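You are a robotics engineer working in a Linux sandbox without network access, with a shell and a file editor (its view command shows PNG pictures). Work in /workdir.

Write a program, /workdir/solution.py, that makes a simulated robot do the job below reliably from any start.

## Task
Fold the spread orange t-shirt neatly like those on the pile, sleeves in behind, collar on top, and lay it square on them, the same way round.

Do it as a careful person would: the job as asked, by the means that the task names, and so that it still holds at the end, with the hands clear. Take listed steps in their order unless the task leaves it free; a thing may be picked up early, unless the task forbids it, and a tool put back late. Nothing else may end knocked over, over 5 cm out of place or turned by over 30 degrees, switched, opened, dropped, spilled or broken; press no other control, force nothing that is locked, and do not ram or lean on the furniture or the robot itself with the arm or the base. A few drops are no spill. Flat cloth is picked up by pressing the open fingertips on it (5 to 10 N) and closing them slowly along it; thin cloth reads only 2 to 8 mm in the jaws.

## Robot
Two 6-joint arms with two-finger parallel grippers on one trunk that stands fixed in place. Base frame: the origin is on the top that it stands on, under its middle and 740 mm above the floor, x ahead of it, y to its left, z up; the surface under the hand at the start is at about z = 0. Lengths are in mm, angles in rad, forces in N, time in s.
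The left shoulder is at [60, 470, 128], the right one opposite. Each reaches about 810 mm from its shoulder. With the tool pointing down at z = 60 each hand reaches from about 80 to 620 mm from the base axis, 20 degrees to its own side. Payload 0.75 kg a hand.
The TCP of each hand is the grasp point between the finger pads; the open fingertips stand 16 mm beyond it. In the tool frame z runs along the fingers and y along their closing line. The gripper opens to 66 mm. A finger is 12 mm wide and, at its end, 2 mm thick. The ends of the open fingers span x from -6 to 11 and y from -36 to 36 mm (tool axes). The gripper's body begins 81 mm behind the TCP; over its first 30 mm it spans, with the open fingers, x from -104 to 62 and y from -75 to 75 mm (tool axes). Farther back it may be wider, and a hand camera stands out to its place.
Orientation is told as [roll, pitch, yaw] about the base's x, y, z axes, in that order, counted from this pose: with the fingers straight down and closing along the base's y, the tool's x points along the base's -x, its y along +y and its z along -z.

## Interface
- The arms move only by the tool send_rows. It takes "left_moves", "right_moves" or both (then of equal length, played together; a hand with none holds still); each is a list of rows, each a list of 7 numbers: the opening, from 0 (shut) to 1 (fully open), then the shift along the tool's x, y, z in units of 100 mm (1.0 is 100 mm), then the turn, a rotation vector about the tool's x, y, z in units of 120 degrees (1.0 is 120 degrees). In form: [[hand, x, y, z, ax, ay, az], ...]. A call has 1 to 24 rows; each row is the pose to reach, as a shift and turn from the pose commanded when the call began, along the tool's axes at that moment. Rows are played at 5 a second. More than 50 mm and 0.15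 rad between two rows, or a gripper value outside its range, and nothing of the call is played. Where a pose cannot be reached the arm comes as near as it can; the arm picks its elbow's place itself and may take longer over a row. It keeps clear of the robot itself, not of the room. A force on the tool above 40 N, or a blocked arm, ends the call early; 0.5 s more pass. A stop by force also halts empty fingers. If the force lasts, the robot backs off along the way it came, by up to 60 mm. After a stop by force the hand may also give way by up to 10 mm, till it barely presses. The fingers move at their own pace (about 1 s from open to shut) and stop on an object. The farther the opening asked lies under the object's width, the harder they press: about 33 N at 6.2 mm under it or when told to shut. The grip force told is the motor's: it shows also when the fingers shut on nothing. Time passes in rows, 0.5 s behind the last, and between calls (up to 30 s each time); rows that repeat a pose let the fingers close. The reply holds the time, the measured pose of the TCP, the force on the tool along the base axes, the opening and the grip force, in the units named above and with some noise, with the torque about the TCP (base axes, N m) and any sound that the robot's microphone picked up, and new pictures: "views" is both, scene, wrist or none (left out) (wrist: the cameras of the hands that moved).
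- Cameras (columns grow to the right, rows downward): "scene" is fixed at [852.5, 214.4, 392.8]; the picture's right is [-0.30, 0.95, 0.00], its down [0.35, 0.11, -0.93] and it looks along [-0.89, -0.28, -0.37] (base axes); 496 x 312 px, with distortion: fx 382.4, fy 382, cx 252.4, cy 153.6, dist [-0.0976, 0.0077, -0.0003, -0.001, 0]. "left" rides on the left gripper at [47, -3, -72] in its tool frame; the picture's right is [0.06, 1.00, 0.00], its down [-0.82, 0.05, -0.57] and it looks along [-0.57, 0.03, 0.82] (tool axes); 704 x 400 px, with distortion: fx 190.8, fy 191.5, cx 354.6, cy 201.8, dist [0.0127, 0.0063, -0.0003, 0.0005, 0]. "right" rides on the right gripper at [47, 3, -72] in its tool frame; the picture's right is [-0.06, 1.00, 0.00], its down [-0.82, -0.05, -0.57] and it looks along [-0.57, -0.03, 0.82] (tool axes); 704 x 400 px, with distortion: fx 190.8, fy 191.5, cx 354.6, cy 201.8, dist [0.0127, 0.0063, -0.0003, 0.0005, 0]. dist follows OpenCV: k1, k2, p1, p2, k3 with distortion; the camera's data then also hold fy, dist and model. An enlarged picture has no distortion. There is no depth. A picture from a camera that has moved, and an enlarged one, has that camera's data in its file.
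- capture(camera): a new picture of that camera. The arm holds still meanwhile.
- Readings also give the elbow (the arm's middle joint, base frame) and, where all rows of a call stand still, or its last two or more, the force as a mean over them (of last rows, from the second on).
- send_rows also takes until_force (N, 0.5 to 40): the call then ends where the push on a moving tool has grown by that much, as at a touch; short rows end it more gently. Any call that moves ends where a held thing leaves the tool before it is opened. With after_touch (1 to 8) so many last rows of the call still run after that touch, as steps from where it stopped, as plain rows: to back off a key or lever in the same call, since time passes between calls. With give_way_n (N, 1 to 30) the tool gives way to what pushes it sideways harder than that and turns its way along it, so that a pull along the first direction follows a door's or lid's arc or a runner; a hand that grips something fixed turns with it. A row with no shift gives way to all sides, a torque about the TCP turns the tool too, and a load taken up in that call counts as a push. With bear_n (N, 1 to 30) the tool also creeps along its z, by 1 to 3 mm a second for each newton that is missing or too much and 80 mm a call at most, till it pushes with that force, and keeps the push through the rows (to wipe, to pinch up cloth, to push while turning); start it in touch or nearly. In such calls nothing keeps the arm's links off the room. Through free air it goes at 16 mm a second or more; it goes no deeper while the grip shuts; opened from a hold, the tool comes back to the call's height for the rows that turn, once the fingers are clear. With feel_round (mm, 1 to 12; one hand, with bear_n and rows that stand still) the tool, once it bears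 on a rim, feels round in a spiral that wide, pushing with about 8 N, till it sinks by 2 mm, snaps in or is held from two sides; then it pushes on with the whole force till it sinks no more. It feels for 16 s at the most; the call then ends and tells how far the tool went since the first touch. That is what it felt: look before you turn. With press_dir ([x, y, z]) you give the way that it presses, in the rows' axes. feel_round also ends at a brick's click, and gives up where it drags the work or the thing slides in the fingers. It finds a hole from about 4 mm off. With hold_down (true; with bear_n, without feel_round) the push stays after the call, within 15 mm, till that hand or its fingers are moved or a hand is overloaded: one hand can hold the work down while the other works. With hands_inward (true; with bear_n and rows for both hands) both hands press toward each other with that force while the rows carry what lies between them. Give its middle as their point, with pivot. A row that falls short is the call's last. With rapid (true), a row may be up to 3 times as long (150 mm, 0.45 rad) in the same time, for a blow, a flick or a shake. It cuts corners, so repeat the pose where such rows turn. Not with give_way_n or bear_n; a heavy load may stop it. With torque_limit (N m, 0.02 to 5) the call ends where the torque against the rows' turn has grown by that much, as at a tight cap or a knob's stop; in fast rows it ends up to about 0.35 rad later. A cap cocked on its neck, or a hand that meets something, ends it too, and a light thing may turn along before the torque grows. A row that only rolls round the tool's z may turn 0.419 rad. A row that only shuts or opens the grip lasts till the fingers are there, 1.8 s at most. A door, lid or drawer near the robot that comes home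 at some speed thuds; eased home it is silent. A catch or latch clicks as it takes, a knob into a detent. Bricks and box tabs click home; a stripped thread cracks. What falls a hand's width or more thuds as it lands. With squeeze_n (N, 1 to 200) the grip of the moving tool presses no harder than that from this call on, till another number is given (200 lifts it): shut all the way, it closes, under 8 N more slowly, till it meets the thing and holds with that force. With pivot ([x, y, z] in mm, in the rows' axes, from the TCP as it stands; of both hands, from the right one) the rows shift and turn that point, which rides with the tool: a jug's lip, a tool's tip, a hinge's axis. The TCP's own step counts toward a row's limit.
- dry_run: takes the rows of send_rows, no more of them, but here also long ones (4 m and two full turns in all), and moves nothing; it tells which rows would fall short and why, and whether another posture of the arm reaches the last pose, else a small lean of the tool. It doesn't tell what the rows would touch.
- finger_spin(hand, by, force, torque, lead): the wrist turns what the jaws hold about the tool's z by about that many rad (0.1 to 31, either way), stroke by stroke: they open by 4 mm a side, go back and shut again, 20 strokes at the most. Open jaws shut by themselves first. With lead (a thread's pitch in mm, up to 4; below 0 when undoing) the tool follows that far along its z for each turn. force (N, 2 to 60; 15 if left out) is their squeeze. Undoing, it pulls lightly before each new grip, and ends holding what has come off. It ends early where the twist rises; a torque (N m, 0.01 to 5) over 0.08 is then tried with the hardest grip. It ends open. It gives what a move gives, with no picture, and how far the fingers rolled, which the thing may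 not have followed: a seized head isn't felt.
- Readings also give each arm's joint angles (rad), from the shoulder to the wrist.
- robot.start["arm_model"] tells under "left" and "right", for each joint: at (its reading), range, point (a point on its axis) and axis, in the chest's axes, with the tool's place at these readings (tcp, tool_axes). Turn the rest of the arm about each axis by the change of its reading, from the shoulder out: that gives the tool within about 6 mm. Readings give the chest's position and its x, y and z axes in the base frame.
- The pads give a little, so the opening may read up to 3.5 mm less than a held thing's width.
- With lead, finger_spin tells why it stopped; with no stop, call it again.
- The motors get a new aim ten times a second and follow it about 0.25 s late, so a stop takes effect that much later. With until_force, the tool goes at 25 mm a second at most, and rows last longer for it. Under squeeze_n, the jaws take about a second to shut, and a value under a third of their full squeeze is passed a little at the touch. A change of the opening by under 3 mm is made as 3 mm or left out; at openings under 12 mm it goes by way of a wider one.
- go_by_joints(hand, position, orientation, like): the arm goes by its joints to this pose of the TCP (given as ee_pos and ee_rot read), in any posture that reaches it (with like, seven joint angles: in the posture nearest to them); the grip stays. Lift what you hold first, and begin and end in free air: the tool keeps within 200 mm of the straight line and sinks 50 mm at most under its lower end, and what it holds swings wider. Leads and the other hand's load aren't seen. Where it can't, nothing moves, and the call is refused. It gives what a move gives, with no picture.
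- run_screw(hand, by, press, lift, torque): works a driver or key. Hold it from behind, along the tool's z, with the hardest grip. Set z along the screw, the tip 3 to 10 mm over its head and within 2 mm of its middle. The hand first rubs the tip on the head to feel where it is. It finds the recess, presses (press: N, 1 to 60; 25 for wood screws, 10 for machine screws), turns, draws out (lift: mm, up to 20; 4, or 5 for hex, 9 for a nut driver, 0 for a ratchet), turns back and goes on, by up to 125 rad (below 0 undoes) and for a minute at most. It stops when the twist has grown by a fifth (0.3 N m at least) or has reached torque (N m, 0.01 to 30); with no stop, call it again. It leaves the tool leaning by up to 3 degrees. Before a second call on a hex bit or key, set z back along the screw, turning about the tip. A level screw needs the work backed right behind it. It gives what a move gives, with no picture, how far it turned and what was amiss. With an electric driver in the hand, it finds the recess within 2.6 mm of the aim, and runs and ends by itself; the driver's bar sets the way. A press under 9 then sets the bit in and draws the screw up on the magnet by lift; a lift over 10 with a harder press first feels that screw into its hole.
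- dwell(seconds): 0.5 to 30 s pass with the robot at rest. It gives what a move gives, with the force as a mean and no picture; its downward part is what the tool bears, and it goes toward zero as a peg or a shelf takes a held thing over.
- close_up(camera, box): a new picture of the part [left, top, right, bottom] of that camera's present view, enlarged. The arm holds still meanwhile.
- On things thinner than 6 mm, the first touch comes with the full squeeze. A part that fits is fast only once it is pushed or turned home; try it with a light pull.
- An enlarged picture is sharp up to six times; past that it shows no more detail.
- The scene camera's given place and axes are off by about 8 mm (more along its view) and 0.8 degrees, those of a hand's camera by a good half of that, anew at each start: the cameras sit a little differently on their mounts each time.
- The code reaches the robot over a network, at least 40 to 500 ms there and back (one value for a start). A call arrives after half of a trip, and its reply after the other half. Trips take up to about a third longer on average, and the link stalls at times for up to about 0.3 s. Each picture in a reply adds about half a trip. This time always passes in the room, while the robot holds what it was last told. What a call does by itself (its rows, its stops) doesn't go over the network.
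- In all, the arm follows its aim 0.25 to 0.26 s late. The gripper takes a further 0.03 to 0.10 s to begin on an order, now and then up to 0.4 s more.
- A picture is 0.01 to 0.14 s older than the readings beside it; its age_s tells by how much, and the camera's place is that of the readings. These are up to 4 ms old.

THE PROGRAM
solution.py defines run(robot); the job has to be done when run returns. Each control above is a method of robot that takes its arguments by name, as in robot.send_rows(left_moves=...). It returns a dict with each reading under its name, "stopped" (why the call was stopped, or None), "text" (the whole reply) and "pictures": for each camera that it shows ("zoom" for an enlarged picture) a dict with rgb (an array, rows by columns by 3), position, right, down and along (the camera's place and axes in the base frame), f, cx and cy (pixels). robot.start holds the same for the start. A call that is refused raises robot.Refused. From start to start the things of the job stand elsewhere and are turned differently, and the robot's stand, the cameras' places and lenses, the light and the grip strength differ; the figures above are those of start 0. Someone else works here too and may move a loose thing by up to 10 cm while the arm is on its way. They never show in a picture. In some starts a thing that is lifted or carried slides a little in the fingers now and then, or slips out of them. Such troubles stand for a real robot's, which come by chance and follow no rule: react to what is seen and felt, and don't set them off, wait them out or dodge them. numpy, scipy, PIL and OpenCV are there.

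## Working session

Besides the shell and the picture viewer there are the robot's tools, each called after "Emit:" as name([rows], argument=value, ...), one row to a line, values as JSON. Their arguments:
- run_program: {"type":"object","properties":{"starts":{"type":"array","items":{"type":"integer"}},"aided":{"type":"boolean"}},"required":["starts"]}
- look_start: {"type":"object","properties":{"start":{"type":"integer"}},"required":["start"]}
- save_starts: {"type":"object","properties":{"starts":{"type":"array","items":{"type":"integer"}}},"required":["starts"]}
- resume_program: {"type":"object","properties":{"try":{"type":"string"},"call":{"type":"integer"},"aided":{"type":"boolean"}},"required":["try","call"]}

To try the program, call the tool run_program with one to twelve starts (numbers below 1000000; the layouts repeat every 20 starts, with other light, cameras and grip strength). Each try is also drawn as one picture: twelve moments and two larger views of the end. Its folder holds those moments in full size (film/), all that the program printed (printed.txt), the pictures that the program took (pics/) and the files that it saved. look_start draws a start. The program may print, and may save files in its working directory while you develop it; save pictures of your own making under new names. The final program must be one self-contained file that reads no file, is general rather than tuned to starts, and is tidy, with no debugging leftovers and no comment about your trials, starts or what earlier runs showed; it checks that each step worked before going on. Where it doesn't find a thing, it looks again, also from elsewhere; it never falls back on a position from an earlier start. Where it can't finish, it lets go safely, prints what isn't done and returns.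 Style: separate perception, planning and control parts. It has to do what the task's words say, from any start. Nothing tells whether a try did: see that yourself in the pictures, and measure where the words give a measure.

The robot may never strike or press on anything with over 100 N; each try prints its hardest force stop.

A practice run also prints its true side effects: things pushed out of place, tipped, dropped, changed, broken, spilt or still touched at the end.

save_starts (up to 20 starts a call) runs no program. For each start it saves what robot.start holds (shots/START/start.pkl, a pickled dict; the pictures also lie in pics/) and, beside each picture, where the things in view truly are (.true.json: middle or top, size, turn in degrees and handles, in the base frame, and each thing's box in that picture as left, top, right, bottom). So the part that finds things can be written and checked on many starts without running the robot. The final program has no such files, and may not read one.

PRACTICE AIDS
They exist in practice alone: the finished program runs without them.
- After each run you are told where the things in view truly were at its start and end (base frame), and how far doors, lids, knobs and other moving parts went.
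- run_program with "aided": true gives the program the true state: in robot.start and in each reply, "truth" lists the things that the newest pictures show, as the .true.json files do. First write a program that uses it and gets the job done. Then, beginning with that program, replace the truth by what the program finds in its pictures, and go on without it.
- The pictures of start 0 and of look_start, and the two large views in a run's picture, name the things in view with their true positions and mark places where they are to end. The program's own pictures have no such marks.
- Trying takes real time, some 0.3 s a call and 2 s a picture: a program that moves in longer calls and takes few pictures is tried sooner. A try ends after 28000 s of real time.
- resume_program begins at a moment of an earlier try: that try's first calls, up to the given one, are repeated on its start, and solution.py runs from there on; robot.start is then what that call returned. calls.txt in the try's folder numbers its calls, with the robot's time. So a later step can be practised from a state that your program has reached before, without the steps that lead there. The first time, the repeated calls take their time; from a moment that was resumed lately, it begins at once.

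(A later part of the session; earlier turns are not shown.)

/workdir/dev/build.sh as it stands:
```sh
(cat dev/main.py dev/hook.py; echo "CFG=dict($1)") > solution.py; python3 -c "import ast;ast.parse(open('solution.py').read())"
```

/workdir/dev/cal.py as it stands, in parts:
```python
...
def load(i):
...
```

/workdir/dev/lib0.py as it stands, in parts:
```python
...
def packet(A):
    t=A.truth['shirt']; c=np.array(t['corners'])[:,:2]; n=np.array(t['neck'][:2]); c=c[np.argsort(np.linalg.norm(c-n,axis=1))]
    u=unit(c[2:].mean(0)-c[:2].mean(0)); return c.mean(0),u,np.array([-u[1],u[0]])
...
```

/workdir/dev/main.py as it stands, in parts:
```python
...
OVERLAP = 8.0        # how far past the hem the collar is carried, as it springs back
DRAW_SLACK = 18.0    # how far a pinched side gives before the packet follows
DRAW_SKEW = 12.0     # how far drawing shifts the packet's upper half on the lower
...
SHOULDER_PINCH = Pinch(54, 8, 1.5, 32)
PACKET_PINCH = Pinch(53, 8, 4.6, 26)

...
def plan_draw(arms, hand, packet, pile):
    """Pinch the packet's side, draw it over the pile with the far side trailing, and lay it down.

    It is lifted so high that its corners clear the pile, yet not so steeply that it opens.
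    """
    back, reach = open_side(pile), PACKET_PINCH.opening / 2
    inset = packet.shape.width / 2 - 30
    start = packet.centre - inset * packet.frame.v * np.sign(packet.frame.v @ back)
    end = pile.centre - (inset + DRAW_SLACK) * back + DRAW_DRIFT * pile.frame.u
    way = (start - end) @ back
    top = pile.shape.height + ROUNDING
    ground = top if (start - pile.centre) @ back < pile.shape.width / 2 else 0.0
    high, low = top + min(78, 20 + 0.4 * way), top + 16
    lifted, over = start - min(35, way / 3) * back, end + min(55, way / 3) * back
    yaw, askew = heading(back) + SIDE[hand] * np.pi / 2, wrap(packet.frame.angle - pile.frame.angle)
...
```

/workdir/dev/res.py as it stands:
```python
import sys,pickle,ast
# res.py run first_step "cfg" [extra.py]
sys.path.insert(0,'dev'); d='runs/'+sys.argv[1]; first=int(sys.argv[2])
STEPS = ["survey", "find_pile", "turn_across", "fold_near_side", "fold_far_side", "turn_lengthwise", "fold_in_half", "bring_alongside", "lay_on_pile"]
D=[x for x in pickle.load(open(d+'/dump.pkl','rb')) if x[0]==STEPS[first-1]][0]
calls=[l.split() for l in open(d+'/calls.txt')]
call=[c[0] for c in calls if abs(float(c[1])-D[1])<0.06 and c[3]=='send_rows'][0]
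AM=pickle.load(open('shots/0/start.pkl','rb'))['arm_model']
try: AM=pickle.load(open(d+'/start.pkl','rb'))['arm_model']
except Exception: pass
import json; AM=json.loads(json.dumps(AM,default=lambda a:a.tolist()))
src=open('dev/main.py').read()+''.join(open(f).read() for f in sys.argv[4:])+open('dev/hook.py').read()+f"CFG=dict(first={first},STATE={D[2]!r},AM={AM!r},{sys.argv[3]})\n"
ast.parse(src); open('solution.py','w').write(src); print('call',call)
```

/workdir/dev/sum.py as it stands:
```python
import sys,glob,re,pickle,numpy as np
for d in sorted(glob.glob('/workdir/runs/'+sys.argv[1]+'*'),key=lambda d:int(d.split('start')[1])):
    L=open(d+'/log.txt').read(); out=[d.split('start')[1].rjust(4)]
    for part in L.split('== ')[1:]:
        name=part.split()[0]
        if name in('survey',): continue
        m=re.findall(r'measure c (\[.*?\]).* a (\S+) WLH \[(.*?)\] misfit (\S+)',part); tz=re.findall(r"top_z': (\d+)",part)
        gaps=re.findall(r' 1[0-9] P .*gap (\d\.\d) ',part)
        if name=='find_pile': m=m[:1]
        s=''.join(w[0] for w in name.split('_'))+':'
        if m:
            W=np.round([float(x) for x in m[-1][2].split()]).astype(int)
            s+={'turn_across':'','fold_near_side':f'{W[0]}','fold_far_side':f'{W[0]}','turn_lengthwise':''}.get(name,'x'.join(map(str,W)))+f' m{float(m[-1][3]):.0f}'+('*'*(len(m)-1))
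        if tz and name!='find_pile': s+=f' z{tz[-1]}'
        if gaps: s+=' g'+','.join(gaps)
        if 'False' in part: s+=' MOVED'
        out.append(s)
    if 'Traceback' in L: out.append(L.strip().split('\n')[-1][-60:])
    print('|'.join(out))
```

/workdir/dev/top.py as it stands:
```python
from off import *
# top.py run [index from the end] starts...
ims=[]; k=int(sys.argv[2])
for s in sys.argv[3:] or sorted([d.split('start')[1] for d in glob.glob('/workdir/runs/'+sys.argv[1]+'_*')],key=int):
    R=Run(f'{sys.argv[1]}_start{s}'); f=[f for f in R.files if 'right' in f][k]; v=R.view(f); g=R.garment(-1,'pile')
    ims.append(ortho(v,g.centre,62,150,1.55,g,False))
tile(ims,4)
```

```bash
cd /workdir && python3 dev/sum.py 034; python3 dev/sum.py 032 | sed 's/.*|fih/fih/' ; for s in 106 46; do sed -n '/== lay_on/,$p' runs/034_start$s/log.txt | grep -v search | cut -c1-170; done
```

```text
   6|fp:184x220x25 m10|ta: m4 z8|fns:189 m4 z30 g3.2,3.0|ffs:186 m4 z30 g3.2,3.0|tl: m6 z26|fih:194x212x16 m9 z37 g3.7,6.2|ba:195x216x10 m8 z35|lop:197x215x53 m17* z75 g6.2
  26|fp:176x213x37 m9|ta: m4 z8|fns:171 m4 z30 g4.0,3.4|ffs:174 m4 z28 g4.4,3.0|tl: m5 z27|fih:180x211x26 m7 z38 g4.1,3.6|ba:179x207x28 m8 z36|lop:183x217x49 m16* z81 g7.0
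  46|fp:180x220x30 m14|ta: m4 z8|fns:180 m5 z30 g3.3,3.6|ffs:180 m6 z27 g3.3,3.3|tl: m6 z28|fih:186x207x31 m9 z42 g4.5,4.5|ba:184x205x32 m11 z41|lop:184x207x67 m17*** z80 g3.6,6.9
 106|fp:177x214x38 m18|ta: m3 z8|fns:185 m6 z26 g3.2,3.2|ffs:185 m6 z29 g2.9,5.4|tl: m6 z30|fih:193x208x27 m9 z35 g4.5,3.8|ba:193x205x22 m12 z31|lop:199x223x53 m16* z75 g6.7
fih:182x202x19 m11 z44 g4.9,3.8|ba:183x209x18 m6 z40|lop:180x215x33 m10 g6.3|<run_path>.Trouble: the shirt was lost from sight
fih:190x221x16 m8 z36 g4.5,5.2|ba:194x224x5 m7 z33|lop:190x226x47 m10* z76 g6.6
fih:197x206x18 m9 z36 g4.8,3.2|ba:198x210x12 m8 z35|lop:195x206x59 m20* z79 g6.8
fih:185x216x20 m10 z36 g4.2,4.4|ba:183x218x21 m8 z34|lop:189x215x56 m20* z77 g4.9
fih:192x217x11 m6 z36 g4.6,6.3|ba:195x221x3 m6 z32|lop:185x214x57 m14* z79 g6.3
fih:190x214x16 m5 z38 g4.4,3.8|ba:188x212x16 m6 z35|lop:186x205x62 m19* z81 g6.7
fih:186x214x19 m7 z38 g3.6,3.4|ba:190x219x8 m7 z38|lop:181x215x31 m10 g6.6|<run_path>.Trouble: the shirt was lost from sight
fih:185x212x19 m8 z38 g2.2,3.3|ba:185x214x18 m9 z37|lop:193x213x55 m20* z80 g5.5
fih:183x215x18 m10 z37 g4.3,4.3|ba:187x221x10 m14 z34|lop:184x218x61 m14* z78 g5.1
fih:193x220x8 m14 z38 g4.3,3.4|ba:194x223x2 m14 z36|lop:187x216x54 m12* z74 g7.0
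fih:185x216x19 m7 z39 g4.6,4.6|ba:186x214x16 m7 z33|lop:179x215x31 m11 g6.5|<run_path>.Trouble: the shirt was lost from sight
fih:191x216x18 m7 z37 g3.7,4.6|ba:191x219x14 m6 z37|lop:192x221x57 m13* z74 g5.8
== lay_on_pile
  137.2 r 14 - [369.3, -349.1, 384.6] err [-1.0, -1.6, 2.5] F [-0.4, 0.8, -2.8] gap 2.6 
  137.2 l 14 - [300.0, 250.0, 200.0] err [-0.6, -0.2, -0.1] F [-1.4, 1.1, -0.6] gap 2.6 
  140.9 r 15 - [402.6, -301.2, 328.7] err [2.8, 0.3, 2.5] F [0.4, 0.4, 1.4] gap 2.6 
measure c [ 431.8 -349.1] neck [ 339.1 -350.9] a 1.1 WLH [184.1 216.7  23.3] misfit 14.0 ext [-18. -96.] [221.  96.] cpu 0.1
  144.6 r 15 - [428.4, -182.7, 73.8] err [-1.7, 0.1, -3.3] F [0.6, 0.8, 1.1] gap 53.1 
still_there True cpu 0.0
  146.0 r 4 - [428.4, -182.7, 8.8] err [-2.2, -0.0, 0.0] F [0.3, -1.1, 5.1] gap 53.1 
  149.2 r 13 P [427.9, -157.4, 5.0] err [3.6, 0.4, 1.6] F [1.0, -2.7, 9.6] gap 6.7 
  150.7 r 5 - [428.4, -180.7, 92.8] err [-1.6, 0.4, -7.8] F [-1.0, -0.5, -2.3] gap 5.1 
  155.1 r 19 - [440.5, -433.6, 49.3] err [-1.5, 8.3, 2.7] F [-0.5, 2.3, 2.4] gap 5.1 
  157.1 r 7 - [441.7, -493.6, 109.3] err [-0.4, 0.6, -0.4] F [-0.1, -0.3, -1.4] gap 26.2 
  159.7 r 10 - [362.4, -349.2, 384.6] err [0.7, -1.2, 2.8] F [-3.3, -0.5, -3.3] gap 2.6 
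  159.7 l 10 - [300.0, 250.0, 200.0] err [-0.2, -0.7, 0.1] F [1.1, 1.3, 0.2] gap 2.6 
  163.3 r 15 - [395.6, -301.3, 328.7] err [1.6, -0.0, 2.6] F [-1.3, 0.2, 1.0] gap 2.6 
measure c [ 441.1 -338.7] neck [ 345.4 -344.7] a 3.6 WLH [198.8 223.   53.3] misfit 15.6 ext [ -22. -109.] [221. 110.] cpu 0.1
   TRUTH {'corners': [[538, -237, 62], [338, -247, 43], [356, -437, 55], [549, -422, 48]], 'top_z': 75, 'own_corners': [[353, -391, 57], [341, -302, 52], [437, -358, 55],
== lay_on_pile
  138.3 r 14 - [371.2, -349.6, 384.6] err [-1.3, -2.7, 3.6] F [0.2, -0.5, -2.0] gap 2.4 
  138.3 l 14 - [300.0, 250.0, 200.0] err [0.3, -0.9, 1.2] F [-0.9, -1.0, 0.2] gap 3.9 
  142.1 r 15 - [404.5, -301.7, 328.7] err [3.6, -0.4, 2.3] F [1.4, 1.1, 2.4] gap 2.4 
measure c [ 434.6 -349.4] neck [ 340.2 -351.3] a 1.2 WLH [180.5 220.1  30.2] misfit 9.2 ext [-19. -97.] [214.  96.] cpu 0.1
  145.8 r 15 - [430.7, -184.5, 73.8] err [-1.4, -0.5, -1.3] F [0.9, -0.1, 1.0] gap 52.8 
still_there True cpu 0.0
  147.3 r 4 - [430.7, -184.5, 8.8] err [-2.0, 0.4, 0.5] F [1.0, 0.3, 1.1] gap 52.8 
  150.5 r 13 P [430.2, -159.2, 5.0] err [1.7, 1.2, 1.7] F [-2.5, -1.5, 11.2] gap 3.6 
  153.5 r 4 - [430.2, -159.2, 5.0] err [0.7, 9.5, 10.1] F [-1.1, 2.3, 7.9] gap 43.8 
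  154.5 r 2 - [430.2, -159.2, 75.0] err [-1.4, -1.9, -17.1] F [0.4, -0.4, -2.3] gap 45.0 
  157.3 r 11 - [363.6, -349.5, 384.6] err [-3.3, -3.0, -8.5] F [-2.4, -0.8, -3.2] gap 3.9 
  157.3 l 11 - [300.0, 250.0, 200.0] err [-0.2, -1.1, 0.5] F [-0.1, 0.1, 0.1] gap 3.9 
  161.0 r 15 - [396.9, -301.7, 328.7] err [1.5, 0.4, -6.5] F [-1.8, -0.9, -0.8] gap 3.9 
  164.7 r 15 - [335.0, -138.8, 371.7] err [-1.4, 1.4, -6.2] F [-2.7, -3.9, -3.9] gap 3.9 
  164.7 l 15 - [300.0, 250.0, 200.0] err [-0.5, -1.0, 0.7] F [-1.2, 0.0, -0.2] gap 3.9 
  168.4 r 15 - [352.0, -110.1, 319.7] err [1.0, 1.7, -7.9] F [1.1, 0.1, 1.1] gap 3.9 
measure c [ 429.1 -100.8] neck [ 340.7 -104.1] a 2.2 WLH [187.1 208.4  26.9] misfit 8.1 ext [-17. -98.] [201. 102.] cpu 0.1
  172.0 r 14 - [371.0, -349.4, 384.6] err [-2.4, 1.3, -4.6] F [-0.1, 0.8, -2.3] gap 3.9 
  172.0 l 14 - [300.0, 250.0, 200.0] err [-0.5, -1.1, 0.7] F [-1.1, -0.1, 0.5] gap 3.9 
  175.7 r 15 - [404.3, -301.5, 328.7] err [2.8, -0.8, -1.3] F [-2.4, -1.8, -1.9] gap 3.9 
measure c [ 434.3 -349. ] neck [ 340.  -351.1] a 1.3 WLH [180.5 220.1  30.2] misfit 10.9 ext [-19. -98.] [212.  96.] cpu 0.1
  179.5 r 15 - [432.1, -189.6, 73.8] err [-0.8, -0.1, -2.3] F [0.9, 0.0, 1.9] gap 53.4 
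still_there True cpu 0.0
  180.9 r 4 - [432.1, -189.6, 8.8] err [-0.8, 1.0, 0.2] F [-0.1, -1.2, 5.9] gap 53.4 
  184.1 r 13 P [431.5, -164.3, 5.0] err [4.1, 1.5, 1.5] F [1.1, -1.7, 8.6] gap 6.9 
  185.8 r 5 - [432.1, -187.7, 98.5] err [-1.0, 1.2, -6.7] F [-0.6, -0.1, -2.0] gap 6.3 
  190.2 r 19 - [443.1, -430.3, 56.2] err [-1.4, 6.4, 0.8] F [-0.5, 0.8, 1.7] gap 6.3 
  192.2 r 7 - [444.5, -490.3, 116.2] err [-1.0, 1.3, -1.8] F [0.5, 0.3, -1.9] gap 26.1 
  194.8 r 10 - [363.4, -349.1, 384.6] err [-2.2, 0.7, 0.3] F [-2.2, -1.4, -3.6] gap 2.4 
  194.8 l 10 - [300.0, 250.0, 200.0] err [-0.0, -0.9, 0.5] F [-0.1, -0.3, 0.0] gap 3.9 
  198.5 r 15 - [396.7, -301.3, 328.7] err [1.5, 0.6, 0.8] F [-2.4, -1.7, -1.9] gap 2.4 
measure c [ 434.7 -342.8] neck [ 347.5 -352.3] a 6.2 WLH [184.5 206.7  66.6] misfit 16.7 ext [ -25. -106.] [205. 101.] cpu 0.1
   TRUTH {'corners': [[527, -242, 45], [333, -269, 43], [367, -436, 68], [542, -422, 72]], 'top_z': 80, 'own_corners': [[347, -388, 56], [344, -333, 53], [448, -364, 51],
```

```bash
cd /workdir && ls runs/033_start106/pics | grep png | sed -n '38,75p' | tr '\n' ' '; python3 - <<'E'
import json,glob
for f in sorted(glob.glob('/workdir/runs/033_start106/pics/*right.json'))[20:]:
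    p=json.load(open(f)); print(f[-14:-5],[round(x) for x in p['position']],end='; ')
E
```

```text
048_right.png 050_left.png 050_right.png 058_left.png 058_right.png 059_right.png 061_right.png 066_left.png 066_right.png 067_right.png 069_left.png 069_right.png 070_right.png 072_right.png 078_left.png 078_right.png 079_right.png 081_left.png 081_right.png 082_right.png 083_left.png 083_right.png 085_right.png 086_right.png 091_left.png 091_right.png 092_right.png 093_right.png 099_left.png 099_right.png 101_right.png 102_left.png 102_right.png 103_right.png 105_left.png 105_right.png 106_right.png 107_right.png 058_right [48, -87, 446]; 059_right [127, -87, 405]; 061_right [181, -35, 155]; 066_right [256, -141, 448]; 067_right [316, -155, 401]; 069_right [312, -347, 464]; 070_right [393, -334, 421]; 072_right [384, -206, 154]; 078_right [307, -346, 456]; 079_right [390, -334, 416]; 081_right [252, -132, 428]; 082_right [313, -146, 389]; 083_right [312, -347, 460]; 085_right [391, -334, 418]; 086_right [390, -109, 152]; 091_right [256, -144, 450]; 092_right [313, -156, 399]; 093_right [381, -217, 155]; 099_right [308, -348, 455]; 101_right [391, -332, 413]; 102_right [261, -128, 437]; 103_right [320, -146, 395]; 105_right [311, -345, 457]; 106_right [392, -334, 418]; 107_right [378, -204, 154]; 113_right [306, -346, 455]; 114_right [390, -331, 414]; 116_right [249, -136, 429]; 117_right [319, -138, 396]; 118_right [309, -344, 456]; 119_right [390, -334, 421]; 121_right [388, -109, 151]; 125_right [250, -144, 449]; 126_right [310, -158, 402]; 128_right [380, -218, 156]; 133_right [306, -344, 454]; 135_right [390, -332, 415]; 136_right [260, -130, 437]; 137_right [314, -147, 395]; 138_right [311, -345, 459]; 139_right [389, -333, 418]; 141_right [376, -205, 150]; 146_right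 [308, -346, 455]; 147_right [389, -333, 417]; 149_right [247, -136, 427]; 150_right [321, -138, 397]; 
```

```bash
cd /workdir/runs/033_start106/pics && python3 - <<'E'
import cv2,numpy as np
ims=[]
for n in ['067','072','082','092','093','103','107','128','141']:
    im=cv2.imread(n+'_right.png')
    c=im[0:260,150:560] if n in('072','093','107','128','141') else im[0:150,235:472]
    c=cv2.resize(c,(520,330),interpolation=cv2.INTER_CUBIC); cv2.putText(c,n,(5,20),0,.7,(0,0,255),2); ims.append(c)
cv2.imwrite('/tmp/a.png',np.vstack([np.hstack(ims[i:i+3]) for i in (0,3,6)]))
E
```

```text
(no output)
```

View /tmp/a.png

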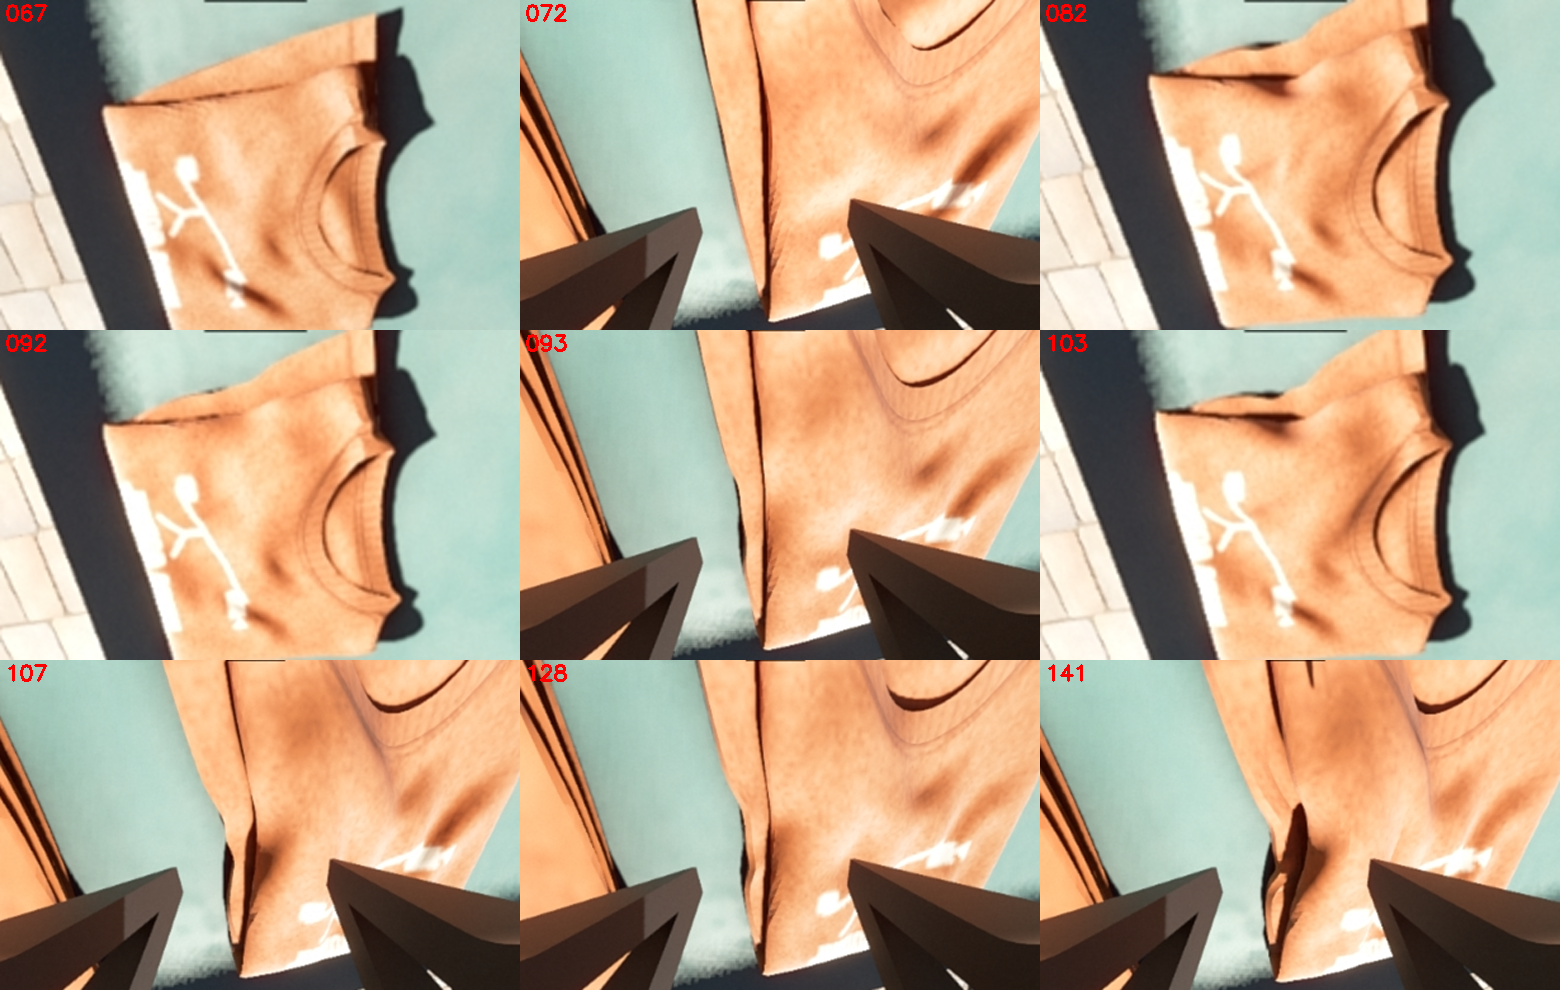

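```bash
cd /workdir && python3 - <<'E'
p='dev/main.py'; s=open(p).read()
s=s.replace("inset = packet.shape.width / 2 - 30","inset = packet.shape.width / 2 - DRAW_DEPTH")
s=s.replace("DRAW_SLACK = 18.0 ","DRAW_DEPTH = 30.0    # how much of the packet's side is taken between the fingers\nDRAW_SLACK = 18.0 ")
open(p,'w').write(s)
E
cat > dev/last.py <<'E'
import sys,glob,re,pickle,numpy as np,os
n=int(sys.argv[1]) if len(sys.argv)>1 else 1
for d in sorted(glob.glob('/workdir/runs/*'))[-n:]:
    L=open(d+'/log.txt').read(); P=L[L.rfind('== lay_on'):]
    g=re.findall(r' (?:1[0-9] P|5 -|19 -) .*gap (\d\.\d) ',P)
    o=f"{d[14:]} {' '.join(re.findall(r'SET (.*)',L))} gaps {g}"
    D=pickle.load(open(d+'/dump.pkl','rb'))
    if D and D[-1][0]=='lay_on_pile':
        tr=D[-1][3]; s=tr['shirt']; c=np.array(s['centre'])[:2]; nk=np.array(s['neck'])[:2]-c; h=np.array(s['own_corners'])[:2,:2]-c; C=np.array(s['corners'])[:,:2]-tr['pile']['centre'][:2]
        q=lambda a,b:C[np.argmax(C@[a,b])]; I=lambda v:' '.join(str(int(round(x))) for x in np.ravel(v))
        o+=f"\n    c {I(c-tr['pile']['centre'][:2])} pile {I(tr['pile']['centre'][:2])} neck {I(nk)} hem {I(h)} | near {I(q(-1,-1))}, {I(q(-1,1))} far {I(q(1,-1))}, {I(q(1,1))} z{s['top_z']:.0f}"
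    else: o+='\n    '+L.strip().split('\n')[-1][-80:]
    print(o)
E
python3 dev/res.py 034_start106 8 "SET=dict(PACKET_PINCH=dict(least_gap=1))"
```

```text
call 49
```

Emit:
resume_program(try="033_start106", call=49, aided=true)

```text
start 106: the program ran to its end; ended at 172 s after 14 calls; force stops 0; side effects: none; picture: runs/035_start106/film.png
truly, at the start (base frame, mm): orange t-shirt middle [390.0, 55.0, 2.0], its own corners (two of the hem, then the upper outer ends) [[623.0, 219.0, 2.0], [619.0, -114.0, 2.0], [272.0, -196.0, 3.0], [278.0, 309.0, 3.0]], the middle of its top edge [187.0, 58.0, 2.0], 100% lying open; folded orange t-shirt middle [437.0, -347.0, 31.0], turned 91.0 degrees; folded orange t-shirt middle [439.0, -350.0, 10.0], turned 89.0 degrees
truly, at the end (base frame, mm): orange t-shirt middle [439.0, -318.0, 49.0], its own corners (two of the hem, then the upper outer ends) [[346.0, -378.0, 51.0], [345.0, -299.0, 51.0], [424.0, -350.0, 53.0], [425.0, -320.0, 46.0]], the middle of its top edge [332.0, -311.0, 49.0], 28% lying open; folded orange t-shirt middle [438.0, -360.0, 31.0], turned 93.0 degrees
```

```bash
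cd /workdir && python3 dev/res.py 034_start106 8 "SET=dict(PACKET_PINCH=dict(least_gap=1,opening=60),DRAW_DEPTH=38)"
```

```text
call 49
```

Emit:
resume_program(try="033_start106", call=49, aided=true)

```text
start 106: the program ran to its end; ended at 172 s after 14 calls; force stops 0; side effects: none; picture: runs/036_start106/film.png
truly, at the start (base frame, mm): orange t-shirt middle [390.0, 55.0, 2.0], its own corners (two of the hem, then the upper outer ends) [[623.0, 219.0, 2.0], [619.0, -114.0, 2.0], [272.0, -196.0, 3.0], [278.0, 309.0, 3.0]], the middle of its top edge [187.0, 58.0, 2.0], 100% lying open; folded orange t-shirt middle [437.0, -347.0, 31.0], turned 91.0 degrees; folded orange t-shirt middle [439.0, -350.0, 10.0], turned 89.0 degrees
truly, at the end (base frame, mm): orange t-shirt middle [444.0, -331.0, 54.0], its own corners (two of the hem, then the upper outer ends) [[347.0, -382.0, 58.0], [350.0, -309.0, 53.0], [428.0, -362.0, 54.0], [427.0, -328.0, 47.0]], the middle of its top edge [341.0, -342.0, 52.0], 27% lying open; folded orange t-shirt middle [437.0, -347.0, 31.0], turned 91.0 degrees; folded orange t-shirt middle [439.0, -350.0, 10.0], turned 89.0 degrees
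```

```bash
cd /workdir && python3 dev/res.py 034_start106 8 "SET=dict(PACKET_PINCH=dict(least_gap=1,opening=65),DRAW_DEPTH=46)"
```

```text
call 49
```

Emit:
resume_program(try="033_start106", call=49, aided=true)

```text
start 106: the program ran to its end; ended at 172 s after 14 calls; force stops 0; side effects: none; picture: runs/037_start106/film.png
truly, at the start (base frame, mm): orange t-shirt middle [390.0, 55.0, 2.0], its own corners (two of the hem, then the upper outer ends) [[623.0, 219.0, 2.0], [619.0, -114.0, 2.0], [272.0, -196.0, 3.0], [278.0, 309.0, 3.0]], the middle of its top edge [187.0, 58.0, 2.0], 100% lying open; folded orange t-shirt middle [437.0, -347.0, 31.0], turned 91.0 degrees; folded orange t-shirt middle [439.0, -350.0, 10.0], turned 89.0 degrees
truly, at the end (base frame, mm): orange t-shirt middle [448.0, -331.0, 54.0], its own corners (two of the hem, then the upper outer ends) [[349.0, -380.0, 55.0], [355.0, -307.0, 53.0], [430.0, -360.0, 54.0], [431.0, -327.0, 47.0]], the middle of its top edge [346.0, -340.0, 53.0], 27% lying open; folded orange t-shirt middle [437.0, -349.0, 31.0], turned 91.0 degrees; folded orange t-shirt middle [439.0, -351.0, 10.0], turned 88.0 degrees
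```

```bash
cd /workdir && python3 dev/last.py 3
```

```text
035_start106 PACKET_PINCH {'least_gap': 1} gaps ['2.6', '2.2', '2.2']
    c 1 42 pile 438 -360 neck -107 7 hem -93 -60 -94 19 | near -90 -76, -101 133 far 100 -41, 92 136 z74
036_start106 PACKET_PINCH {'least_gap': 1, 'opening': 60} DRAW_DEPTH 38 gaps ['4.8', '4.5', '4.5']
    c 7 16 pile 437 -347 neck -103 -11 hem -97 -51 -94 22 | near -83 -79, -101 100 far 107 -71, 98 115 z79
037_start106 PACKET_PINCH {'least_gap': 1, 'opening': 65} DRAW_DEPTH 46 gaps ['7.0', '6.4', '6.4']
    c 11 18 pile 437 -349 neck -102 -9 hem -99 -49 -93 24 | near -82 -74, -97 103 far 107 -73, 104 112 z78
```

```bash
cd /workdir && sed -i 's/^DRAW_DEPTH = 30.0/DRAW_DEPTH = 44.0/; s/^DRAW_SLACK = 18.0/DRAW_SLACK = 24.0/; s/PACKET_PINCH = Pinch(53, 8, 4.6, 26)/PACKET_PINCH = Pinch(64, 8, 4.6, 26)/' dev/main.py && cat dev/t7.py | head -20 && cd dev && python3 t7.py 2>&1 | tail -12 | cut -c1-200; cd .. && bash dev/build.sh "zoom=0"
```

```text
from plantest import *
main.least_tilt=lt
for c,a in(((359,156),.12),((370,144),.09),((440,200),0)):
    g=G(sh,c,a)
    try: p,f=plan_slide(arms,g,spread_contacts(sh),ACROSS_AT,ACROSS); print(g.frame.local(p['right'][0].tip[:2]))
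    except Trouble as e: print(e)
strip=sh.side_in(-1,180).side_in(1,180)._replace(length=444); pk=strip.halved(); print(pk.outline().round().tolist(),pk[1:],pk.is_packet,strip.is_packet)
for y in(-297,-347):
  pile=G(strip._replace(length=217,height=32),(437,y),0.03)
  for d in((0,0,0),(14,14,.08),(14,-14,-.08),(-14,14,-.08),(-14,-14,.08),(20,0,.08),(-20,0,.08)):
    g=G(sh,ACROSS_AT+np.array(d[:2])*1.25,ACROSS+d[2]*1.6); o=[]
    for f in [lambda s=s:plan_fold(arms,side_grips(g,s,180),s*g.frame.v,SIDE_FOLD) for s in(-1,1)]+[lambda:plan_slide(arms,G(strip,g.centre,g.frame.angle),strip_contacts(strip),LENGTHWISE_AT,LENGTHWISE),
        lambda:plan_half_fold(arms,G(strip,LENGTHWISE_AT+d[:2],LENGTHWISE+d[2]),pile), lambda:plan_draw(arms,'right',G(pk,pile.centre+[0,242]+d[:2],d[2]*1.5),pile),lambda:plan_draw(arms,'right',G(pk,pile.centre+[0,50]+d[:2],d[2]*1.5),pile)]:
        try: f(); o.append(1)
        except Trouble: o.append(0)
    print(o,end=' ')
print(); print({h:(c.shut.tip,c.path[-1].tip) for h,c in plan_half_fold(arms,G(strip,LENGTHWISE_AT,LENGTHWISE),pile).items()})
[ 298.32 -129.48]
[ 316.4  -129.48]
[ 203.4  -129.48]
[[-5.0, 0.0], [-5.0, 29.0], [-16.0, 54.0], [-5.0, 68.0], [-5.0, 90.0], [191.0, 90.0], [199.0, 74.0], [199.0, -74.0], [191.0, -90.0], [-5.0, -90.0], [-5.0, -68.0], [-16.0, -54.0], [-5.0, -29.0]] ((-1, 
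[1, 1, 1, 1, 1, 1] [1, 1, 1, 1, 1, 1] [1, 0, 1, 1, 1, 1] [1, 1, 1, 0, 1, 1] [1, 1, 1, 1, 1, 1] [1, 1, 1, 1, 1, 1] [1, 1, 1, 1, 1, 1] [1, 1, 1, 1, 1, 1] [1, 1, 1, 1, 1, 1] [1, 0, 1, 1, 1, 1] [1, 1, 1, 
{'left': (array([502.,  72.,   0.]), array([145.74,  87.  ,  28.  ])), 'right': (array([502., -64.,   0.]), array([145.54, -55.01,  28.  ]))}
```

Emit:
run_program(starts=[0,1,2,3,4,6,7,17,18,46,66,106], aided=true)

```text
start 0: the program ran to its end; ended at 170 s after 59 calls; force stops 0; side effects: none; picture: runs/038_start0/film.png
truly, at the start (base frame, mm): orange t-shirt middle [374.0, 69.0, 2.0], its own corners (two of the hem, then the upper outer ends) [[608.0, 232.0, 2.0], [603.0, -101.0, 2.0], [255.0, -181.0, 3.0], [263.0, 323.0, 3.0]], the middle of its top edge [171.0, 72.0, 2.0], 100% lying open; folded orange t-shirt middle [437.0, -347.0, 31.0], turned 91.0 degrees; folded orange t-shirt middle [439.0, -350.0, 10.0], turned 89.0 degrees
truly, at the end (base frame, mm): orange t-shirt middle [444.0, -343.0, 55.0], its own corners (two of the hem, then the upper outer ends) [[349.0, -390.0, 58.0], [335.0, -315.0, 52.0], [430.0, -376.0, 60.0], [435.0, -338.0, 46.0]], the middle of its top edge [345.0, -352.0, 49.0], 26% lying open; folded orange t-shirt middle [437.0, -347.0, 31.0], turned 91.0 degrees; folded orange t-shirt middle [439.0, -350.0, 10.0], turned 89.0 degrees

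start 1: the program ran to its end; ended at 189 s after 68 calls; force stops 1, the hardest at 40 N; side effects: none; picture: runs/038_start1/film.png
truly, at the start (base frame, mm): orange t-shirt middle [364.0, 116.0, 2.0], its own corners (two of the hem, then the upper outer ends) [[574.0, 309.0, 2.0], [613.0, -22.0, 2.0], [280.0, -147.0, 3.0], [220.0, 354.0, 3.0]], the middle of its top edge [163.0, 93.0, 2.0], 100% lying open; folded orange t-shirt middle [437.0, -297.0, 31.0], turned 91.0 degrees; folded orange t-shirt middle [439.0, -300.0, 10.0], turned 89.0 degrees
truly, at the end (base frame, mm): orange t-shirt middle [445.0, -292.0, 55.0], its own corners (two of the hem, then the upper outer ends) [[361.0, -336.0, 57.0], [341.0, -265.0, 51.0], [434.0, -337.0, 56.0], [438.0, -302.0, 49.0]], the middle of its top edge [339.0, -308.0, 48.0], 27% lying open; folded orange t-shirt middle [437.0, -297.0, 31.0], turned 91.0 degrees; folded orange t-shirt middle [439.0, -300.0, 10.0], turned 89.0 degrees

start 2: the program ran to its end; ended at 169 s after 59 calls; force stops 0; side effects: none; picture: runs/038_start2/film.png
truly, at the start (base frame, mm): orange t-shirt middle [356.0, 129.0, 2.0], its own corners (two of the hem, then the upper outer ends) [[594.0, 286.0, 2.0], [580.0, -47.0, 2.0], [231.0, -118.0, 3.0], [252.0, 386.0, 3.0]], the middle of its top edge [153.0, 138.0, 2.0], 100% lying open; folded orange t-shirt middle [437.0, -297.0, 31.0], turned 91.0 degrees; folded orange t-shirt middle [439.0, -300.0, 10.0], turned 89.0 degrees
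truly, at the end (base frame, mm): orange t-shirt middle [450.0, -292.0, 56.0], its own corners (two of the hem, then the upper outer ends) [[354.0, -344.0, 54.0], [353.0, -276.0, 54.0], [436.0, -323.0, 51.0], [426.0, -244.0, 58.0]], the middle of its top edge [349.0, -310.0, 54.0], 25% lying open; folded orange t-shirt middle [437.0, -297.0, 31.0], turned 91.0 degrees

start 3: the program ran to its end; ended at 171 s after 59 calls; force stops 0; side effects: none; picture: runs/038_start3/film.png
truly, at the start (base frame, mm): orange t-shirt middle [341.0, 117.0, 2.0], its own corners (two of the hem, then the upper outer ends) [[577.0, 278.0, 2.0], [568.0, -55.0, 2.0], [219.0, -132.0, 3.0], [233.0, 372.0, 3.0]], the middle of its top edge [138.0, 122.0, 2.0], 100% lying open; folded orange t-shirt middle [437.0, -297.0, 31.0], turned 91.0 degrees; folded orange t-shirt middle [439.0, -300.0, 10.0], turned 89.0 degrees
truly, at the end (base frame, mm): orange t-shirt middle [444.0, -298.0, 57.0], its own corners (two of the hem, then the upper outer ends) [[346.0, -332.0, 63.0], [346.0, -275.0, 53.0], [430.0, -327.0, 59.0], [458.0, -284.0, 46.0]], the middle of its top edge [339.0, -305.0, 57.0], 25% lying open; folded orange t-shirt middle [437.0, -297.0, 31.0], turned 91.0 degrees; folded orange t-shirt middle [439.0, -300.0, 10.0], turned 89.0 degrees

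start 4: the program ran to its end; ended at 183 s after 59 calls; force stops 0; side effects: none; picture: runs/038_start4/film.png
truly, at the start (base frame, mm): orange t-shirt middle [351.0, 167.0, 2.0], its own corners (two of the hem, then the upper outer ends) [[605.0, 296.0, 2.0], [554.0, -33.0, 2.0], [198.0, -65.0, 3.0], [277.0, 434.0, 3.0]], the middle of its top edge [151.0, 198.0, 2.0], 100% lying open; folded orange t-shirt middle [437.0, -297.0, 31.0], turned 91.0 degrees; folded orange t-shirt middle [439.0, -300.0, 10.0], turned 89.0 degrees
truly, at the end (base frame, mm): orange t-shirt middle [446.0, -295.0, 54.0], its own corners (two of the hem, then the upper outer ends) [[344.0, -336.0, 54.0], [339.0, -255.0, 51.0], [431.0, -319.0, 51.0], [441.0, -307.0, 47.0]], the middle of its top edge [342.0, -303.0, 53.0], 27% lying open; folded orange t-shirt middle [437.0, -298.0, 31.0], turned 91.0 degrees; folded orange t-shirt middle [439.0, -300.0, 10.0], turned 89.0 degrees

start 6: the program ran to its end; ended at 178 s after 59 calls; force stops 0; side effects: none; picture: runs/038_start6/film.png
truly, at the start (base frame, mm): orange t-shirt middle [390.0, 55.0, 2.0], its own corners (two of the hem, then the upper outer ends) [[623.0, 219.0, 2.0], [619.0, -114.0, 2.0], [272.0, -196.0, 3.0], [278.0, 309.0, 3.0]], the middle of its top edge [187.0, 58.0, 2.0], 100% lying open; folded orange t-shirt middle [437.0, -347.0, 31.0], turned 91.0 degrees; folded orange t-shirt middle [439.0, -350.0, 10.0], turned 89.0 degrees
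truly, at the end (base frame, mm): orange t-shirt middle [446.0, -339.0, 55.0], its own corners (two of the hem, then the upper outer ends) [[355.0, -388.0, 46.0], [345.0, -299.0, 48.0], [424.0, -362.0, 51.0], [442.0, -335.0, 46.0]], the middle of its top edge [346.0, -344.0, 46.0], 27% lying open; folded orange t-shirt middle [437.0, -348.0, 31.0], turned 91.0 degrees

start 7: the program ran to its end; ended at 206 s after 60 calls; force stops 0; side effects: none; picture: runs/038_start7/film.png
truly, at the start (base frame, mm): orange t-shirt middle [333.0, 154.0, 2.0], its own corners (two of the hem, then the upper outer ends) [[542.0, 348.0, 2.0], [583.0, 17.0, 2.0], [250.0, -110.0, 3.0], [188.0, 391.0, 3.0]], the middle of its top edge [132.0, 130.0, 2.0], 100% lying open; folded orange t-shirt middle [437.0, -297.0, 31.0], turned 91.0 degrees; folded orange t-shirt middle [439.0, -300.0, 10.0], turned 89.0 degrees
truly, at the end (base frame, mm): orange t-shirt middle [442.0, -301.0, 55.0], its own corners (two of the hem, then the upper outer ends) [[347.0, -347.0, 55.0], [339.0, -269.0, 52.0], [423.0, -322.0, 60.0], [451.0, -327.0, 47.0]], the middle of its top edge [338.0, -309.0, 50.0], 26% lying open; folded orange t-shirt middle [437.0, -297.0, 31.0], turned 91.0 degrees; folded orange t-shirt middle [439.0, -300.0, 10.0], turned 89.0 degrees

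start 17: the program ran to its end; ended at 180 s after 59 calls; force stops 0; side effects: none; picture: runs/038_start17/film.png
truly, at the start (base frame, mm): orange t-shirt middle [362.0, 118.0, 2.0], its own corners (two of the hem, then the upper outer ends) [[609.0, 259.0, 2.0], [575.0, -72.0, 2.0], [222.0, -122.0, 3.0], [274.0, 380.0, 3.0]], the middle of its top edge [160.0, 138.0, 2.0], 100% lying open; folded orange t-shirt middle [437.0, -297.0, 31.0], turned 91.0 degrees; folded orange t-shirt middle [439.0, -300.0, 10.0], turned 89.0 degrees
truly, at the end (base frame, mm): orange t-shirt middle [448.0, -295.0, 57.0], its own corners (two of the hem, then the upper outer ends) [[349.0, -334.0, 53.0], [354.0, -283.0, 61.0], [435.0, -322.0, 55.0], [448.0, -262.0, 50.0]], the middle of its top edge [345.0, -305.0, 57.0], 26% lying open; folded orange t-shirt middle [437.0, -297.0, 31.0], turned 91.0 degrees; folded orange t-shirt middle [439.0, -300.0, 10.0], turned 89.0 degrees

start 18: the program ran to its end; ended at 190 s after 58 calls; force stops 0; side effects: none; picture: runs/038_start18/film.png
truly, at the start (base frame, mm): orange t-shirt middle [374.0, 144.0, 2.0], its own corners (two of the hem, then the upper outer ends) [[609.0, 306.0, 2.0], [602.0, -27.0, 2.0], [254.0, -106.0, 3.0], [264.0, 399.0, 3.0]], the middle of its top edge [171.0, 148.0, 2.0], 100% lying open; folded orange t-shirt middle [437.0, -297.0, 31.0], turned 91.0 degrees; folded orange t-shirt middle [439.0, -300.0, 10.0], turned 89.0 degrees
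truly, at the end (base frame, mm): orange t-shirt middle [443.0, -293.0, 55.0], its own corners (two of the hem, then the upper outer ends) [[348.0, -344.0, 49.0], [338.0, -264.0, 51.0], [429.0, -318.0, 61.0], [459.0, -321.0, 46.0]], the middle of its top edge [340.0, -304.0, 54.0], 27% lying open; folded orange t-shirt middle [437.0, -298.0, 31.0], turned 91.0 degrees; folded orange t-shirt middle [439.0, -300.0, 10.0], turned 89.0 degrees

start 46: the program ran to its end; ended at 166 s after 58 calls; force stops 0; side effects: none; picture: runs/038_start46/film.png
truly, at the start (base frame, mm): orange t-shirt middle [390.0, 55.0, 2.0], its own corners (two of the hem, then the upper outer ends) [[623.0, 219.0, 2.0], [619.0, -114.0, 2.0], [272.0, -196.0, 3.0], [278.0, 309.0, 3.0]], the middle of its top edge [187.0, 58.0, 2.0], 100% lying open; folded orange t-shirt middle [437.0, -347.0, 31.0], turned 91.0 degrees; folded orange t-shirt middle [439.0, -350.0, 10.0], turned 89.0 degrees
truly, at the end (base frame, mm): orange t-shirt middle [450.0, -343.0, 55.0], its own corners (two of the hem, then the upper outer ends) [[351.0, -394.0, 53.0], [340.0, -313.0, 52.0], [442.0, -380.0, 63.0], [469.0, -352.0, 54.0]], the middle of its top edge [346.0, -351.0, 55.0], 27% lying open; folded orange t-shirt middle [437.0, -347.0, 31.0], turned 91.0 degrees; folded orange t-shirt middle [439.0, -350.0, 10.0], turned 89.0 degrees

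start 66: the program ran to its end; ended at 170 s after 59 calls; force stops 0; side effects: none; picture: runs/038_start66/film.png
truly, at the start (base frame, mm): orange t-shirt middle [390.0, 55.0, 2.0], its own corners (two of the hem, then the upper outer ends) [[623.0, 219.0, 2.0], [619.0, -114.0, 2.0], [272.0, -196.0, 3.0], [278.0, 309.0, 3.0]], the middle of its top edge [187.0, 58.0, 2.0], 100% lying open; folded orange t-shirt middle [437.0, -347.0, 31.0], turned 91.0 degrees; folded orange t-shirt middle [439.0, -350.0, 10.0], turned 89.0 degrees
truly, at the end (base frame, mm): orange t-shirt middle [450.0, -334.0, 54.0], its own corners (two of the hem, then the upper outer ends) [[351.0, -398.0, 53.0], [343.0, -312.0, 55.0], [442.0, -356.0, 50.0], [450.0, -328.0, 46.0]], the middle of its top edge [351.0, -347.0, 58.0], 27% lying open; folded orange t-shirt middle [437.0, -347.0, 31.0], turned 91.0 degrees; folded orange t-shirt middle [439.0, -350.0, 10.0], turned 89.0 degrees

start 106: the program ran to its end; ended at 166 s after 59 calls; force stops 0; side effects: none; picture: runs/038_start106/film.png
truly, at the start (base frame, mm): orange t-shirt middle [390.0, 55.0, 2.0], its own corners (two of the hem, then the upper outer ends) [[623.0, 219.0, 2.0], [619.0, -114.0, 2.0], [272.0, -196.0, 3.0], [278.0, 309.0, 3.0]], the middle of its top edge [187.0, 58.0, 2.0], 100% lying open; folded orange t-shirt middle [437.0, -347.0, 31.0], turned 91.0 degrees; folded orange t-shirt middle [439.0, -350.0, 10.0], turned 89.0 degrees
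truly, at the end (base frame, mm): orange t-shirt middle [446.0, -339.0, 54.0], its own corners (two of the hem, then the upper outer ends) [[348.0, -396.0, 55.0], [337.0, -300.0, 52.0], [432.0, -363.0, 57.0], [436.0, -359.0, 47.0]], the middle of its top edge [345.0, -351.0, 56.0], 29% lying open; folded orange t-shirt middle [437.0, -350.0, 31.0], turned 91.0 degrees
```

```bash
cd /workdir && python3 dev/last.py 12; python3 dev/sum.py 038 | cut -c1-230; cd dev; python3 top.py 038 -2
```

```text
038_start0  gaps ['7.4', '6.7', '6.7']
    c 7 4 pile 437 -347 neck -99 -9 hem -95 -47 -109 28 | near -81 -95, -109 90 far 106 -71, 93 105 z83
038_start1  gaps ['7.8', '7.0', '7.0']
    c 8 5 pile 437 -297 neck -106 -16 hem -84 -44 -104 27 | near -73 -101, -106 88 far 101 -73, 91 114 z85
038_start106  gaps ['7.0', '6.7', '6.7']
    c 9 11 pile 437 -350 neck -101 -12 hem -98 -57 -109 39 | near -77 -90, -103 104 far 106 -78, 102 110 z74
038_start17  gaps ['7.2', '6.4', '6.4']
    c 11 2 pile 437 -297 neck -103 -10 hem -99 -39 -94 12 | near -80 -93, -100 82 far 96 -77, 102 101 z85
038_start18  gaps ['7.8', '7.1', '7.1']
    c 6 5 pile 437 -298 neck -103 -11 hem -95 -51 -105 29 | near -79 -101, -109 90 far 102 -78, 95 107 z78
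038_start2  gaps ['7.9', '6.8', '6.8']
    c 13 5 pile 437 -297 neck -101 -18 hem -96 -52 -97 16 | near -64 -99, -100 82 far 99 -66, 96 107 z87
038_start3  gaps ['7.4', '6.7', '6.7']
    c 7 -1 pile 437 -297 neck -105 -7 hem -98 -34 -98 23 | near -88 -91, -99 85 far 95 -81, 98 93 z85
038_start4  gaps ['7.6', '6.8', '6.8']
    c 9 3 pile 437 -298 neck -104 -8 hem -102 -41 -107 40 | near -82 -92, -101 100 far 100 -85, 99 101 z78
038_start46  gaps ['7.5', '6.9', '6.9']
    c 13 4 pile 437 -347 neck -104 -8 hem -99 -51 -110 30 | near -78 -89, -105 89 far 107 -68, 97 110 z90
038_start6  gaps ['6.7', '6.2', '6.2']
    c 9 9 pile 437 -348 neck -100 -5 hem -91 -49 -101 40 | near -76 -90, -95 102 far 92 -80, 95 106 z81
038_start66  gaps ['6.7', '6.2', '6.2']
    c 13 13 pile 437 -347 neck -99 -13 hem -99 -64 -107 22 | near -65 -92, -107 95 far 92 -71, 98 116 z84
038_start7  gaps ['8.5', '8.3', '8.1']
    c 5 -4 pile 437 -297 neck -104 -8 hem -95 -46 -103 32 | near -84 -105, -101 85 far 100 -83, 96 95 z80
   0|fp:177x213x36 m8|ta: m8 z8|fns:181 m3 z30 g3.2,3.2|ffs:180 m4 z26 g3.5,3.2|tl: m4 z26|fih:185x212x20 m14 z42 g3.8,3.5|ba:186x213x18 m8 z41|lop:194x216x47 m14* z83 g7.4
   1|fp:177x215x36 m16|ta: m2 z10|fns:182 m4 z28 g3.9,2.3|ffs:188 m5* z29 g3.1,2.7,2.7,3.1|tl: m5 z28|fih:185x212x25 m9 z36 g4.3,3.5|ba:182x210x31 m10 z35|lop:194x187x73 m37* z85 g7.8
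   2|fp:178x214x33 m7|ta: m7 z8|fns:176 m9 z22 g3.2,4.0|ffs:174 m11 z25 g3.2,5.8|tl: m8 z24|fih:188x207x21 m8 z40 g4.7,3.2|ba:187x195x23 m20 z37|lop:186x208x53 m18* z87 g7.9
   3|fp:178x211x34 m12|ta: m6 z7|fns:174 m6 z29 g3.0,5.5|ffs:175 m6 z29 g3.0,4.1|tl: m6 z28|fih:181x210x24 m8 z40 g4.4,4.1|ba:181x215x24 m7 z37|lop:179x207x66 m14* z85 g7.4
   4|fp:181x217x30 m10|ta: m6 z7|fns:178 m5 z26 g3.0,3.4|ffs:183 m4 z26 g3.1,3.1|tl: m5 z26|fih:193x214x14 m6 z34 g2.4,4.8|ba:197x220x5 m5 z34|lop:196x212x56 m17* z78 g7.6
   6|fp:183x220x26 m11|ta: m5 z9|fns:188 m4 z27 g4.1,5.1|ffs:185 m6 z25 g3.2,5.5|tl: m6 z25|fih:198x213x14 m10 z35 g3.9,4.1|ba:203x221x4 m7 z35|lop:212x213x40 m21* z81 g6.7
   7|fp:177x217x34 m11|ta: m6 z8|fns:180 m3 z25 g3.2,4.6|ffs:182 m4 z35 g3.7,5.3|tl: m5 z35|fih:192x214x18 m7 z39 g3.9,5.1|ba:193x216x9 m6 z35|lop:187x214x58 m14* z80 g8.5
  17|fp:180x213x31 m10|ta: m7 z7|fns:176 m6 z27 g4.4,3.2|ffs:177 m6 z28 g3.2,3.6|tl: m5 z27|fih:182x208x26 m8 z39 g5.2,3.2|ba:180x206x29 m10 z37|lop:184x198x60 m25* z85 g7.2
  18|fp:182x218x30 m14|ta: m3 z7|fns:188 m5 z25 g3.8,4.3|ffs:186 m10 z26 g4.3,3.1|tl: m7 z26|fih:218x213x18 m11 z40 g3.9,6.2|ba:203x213x12 m11 z36|lop:199x205x52 m30* z78 g7.8
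  46|fp:172x215x48 m16|ta: m4 z8|fns:187 m4 z28 g3.3,3.3|ffs:183 m4 z32 g3.3,3.3|tl: m5 z32|fih:192x208x21 m7 z49 g3.9,3.9|ba:188x210x20 m9 z42|lop:198x201x63 m27* z90 g7.5
  66|fp:182x214x33 m13|ta: m5 z8|fns:188 m5 z24 g4.3,3.1|ffs:186 m3 z30 g3.4,3.5|tl: m5 z31|fih:196x212x23 m7 z34 g4.6,3.2|ba:188x201x33 m16 z33|lop:192x200x61 m32* z84 g6.7
 106|fp:184x216x21 m20|ta: m3 z8|fns:184 m7 z27 g3.2,2.6|ffs:188 m5 z26 g4.2,4.8|tl: m7 z26|fih:206x219x11 m6 z35 g5.1,3.5|ba:206x217x5 m9 z33|lop:207x227x41 m14* z74 g7.0
```

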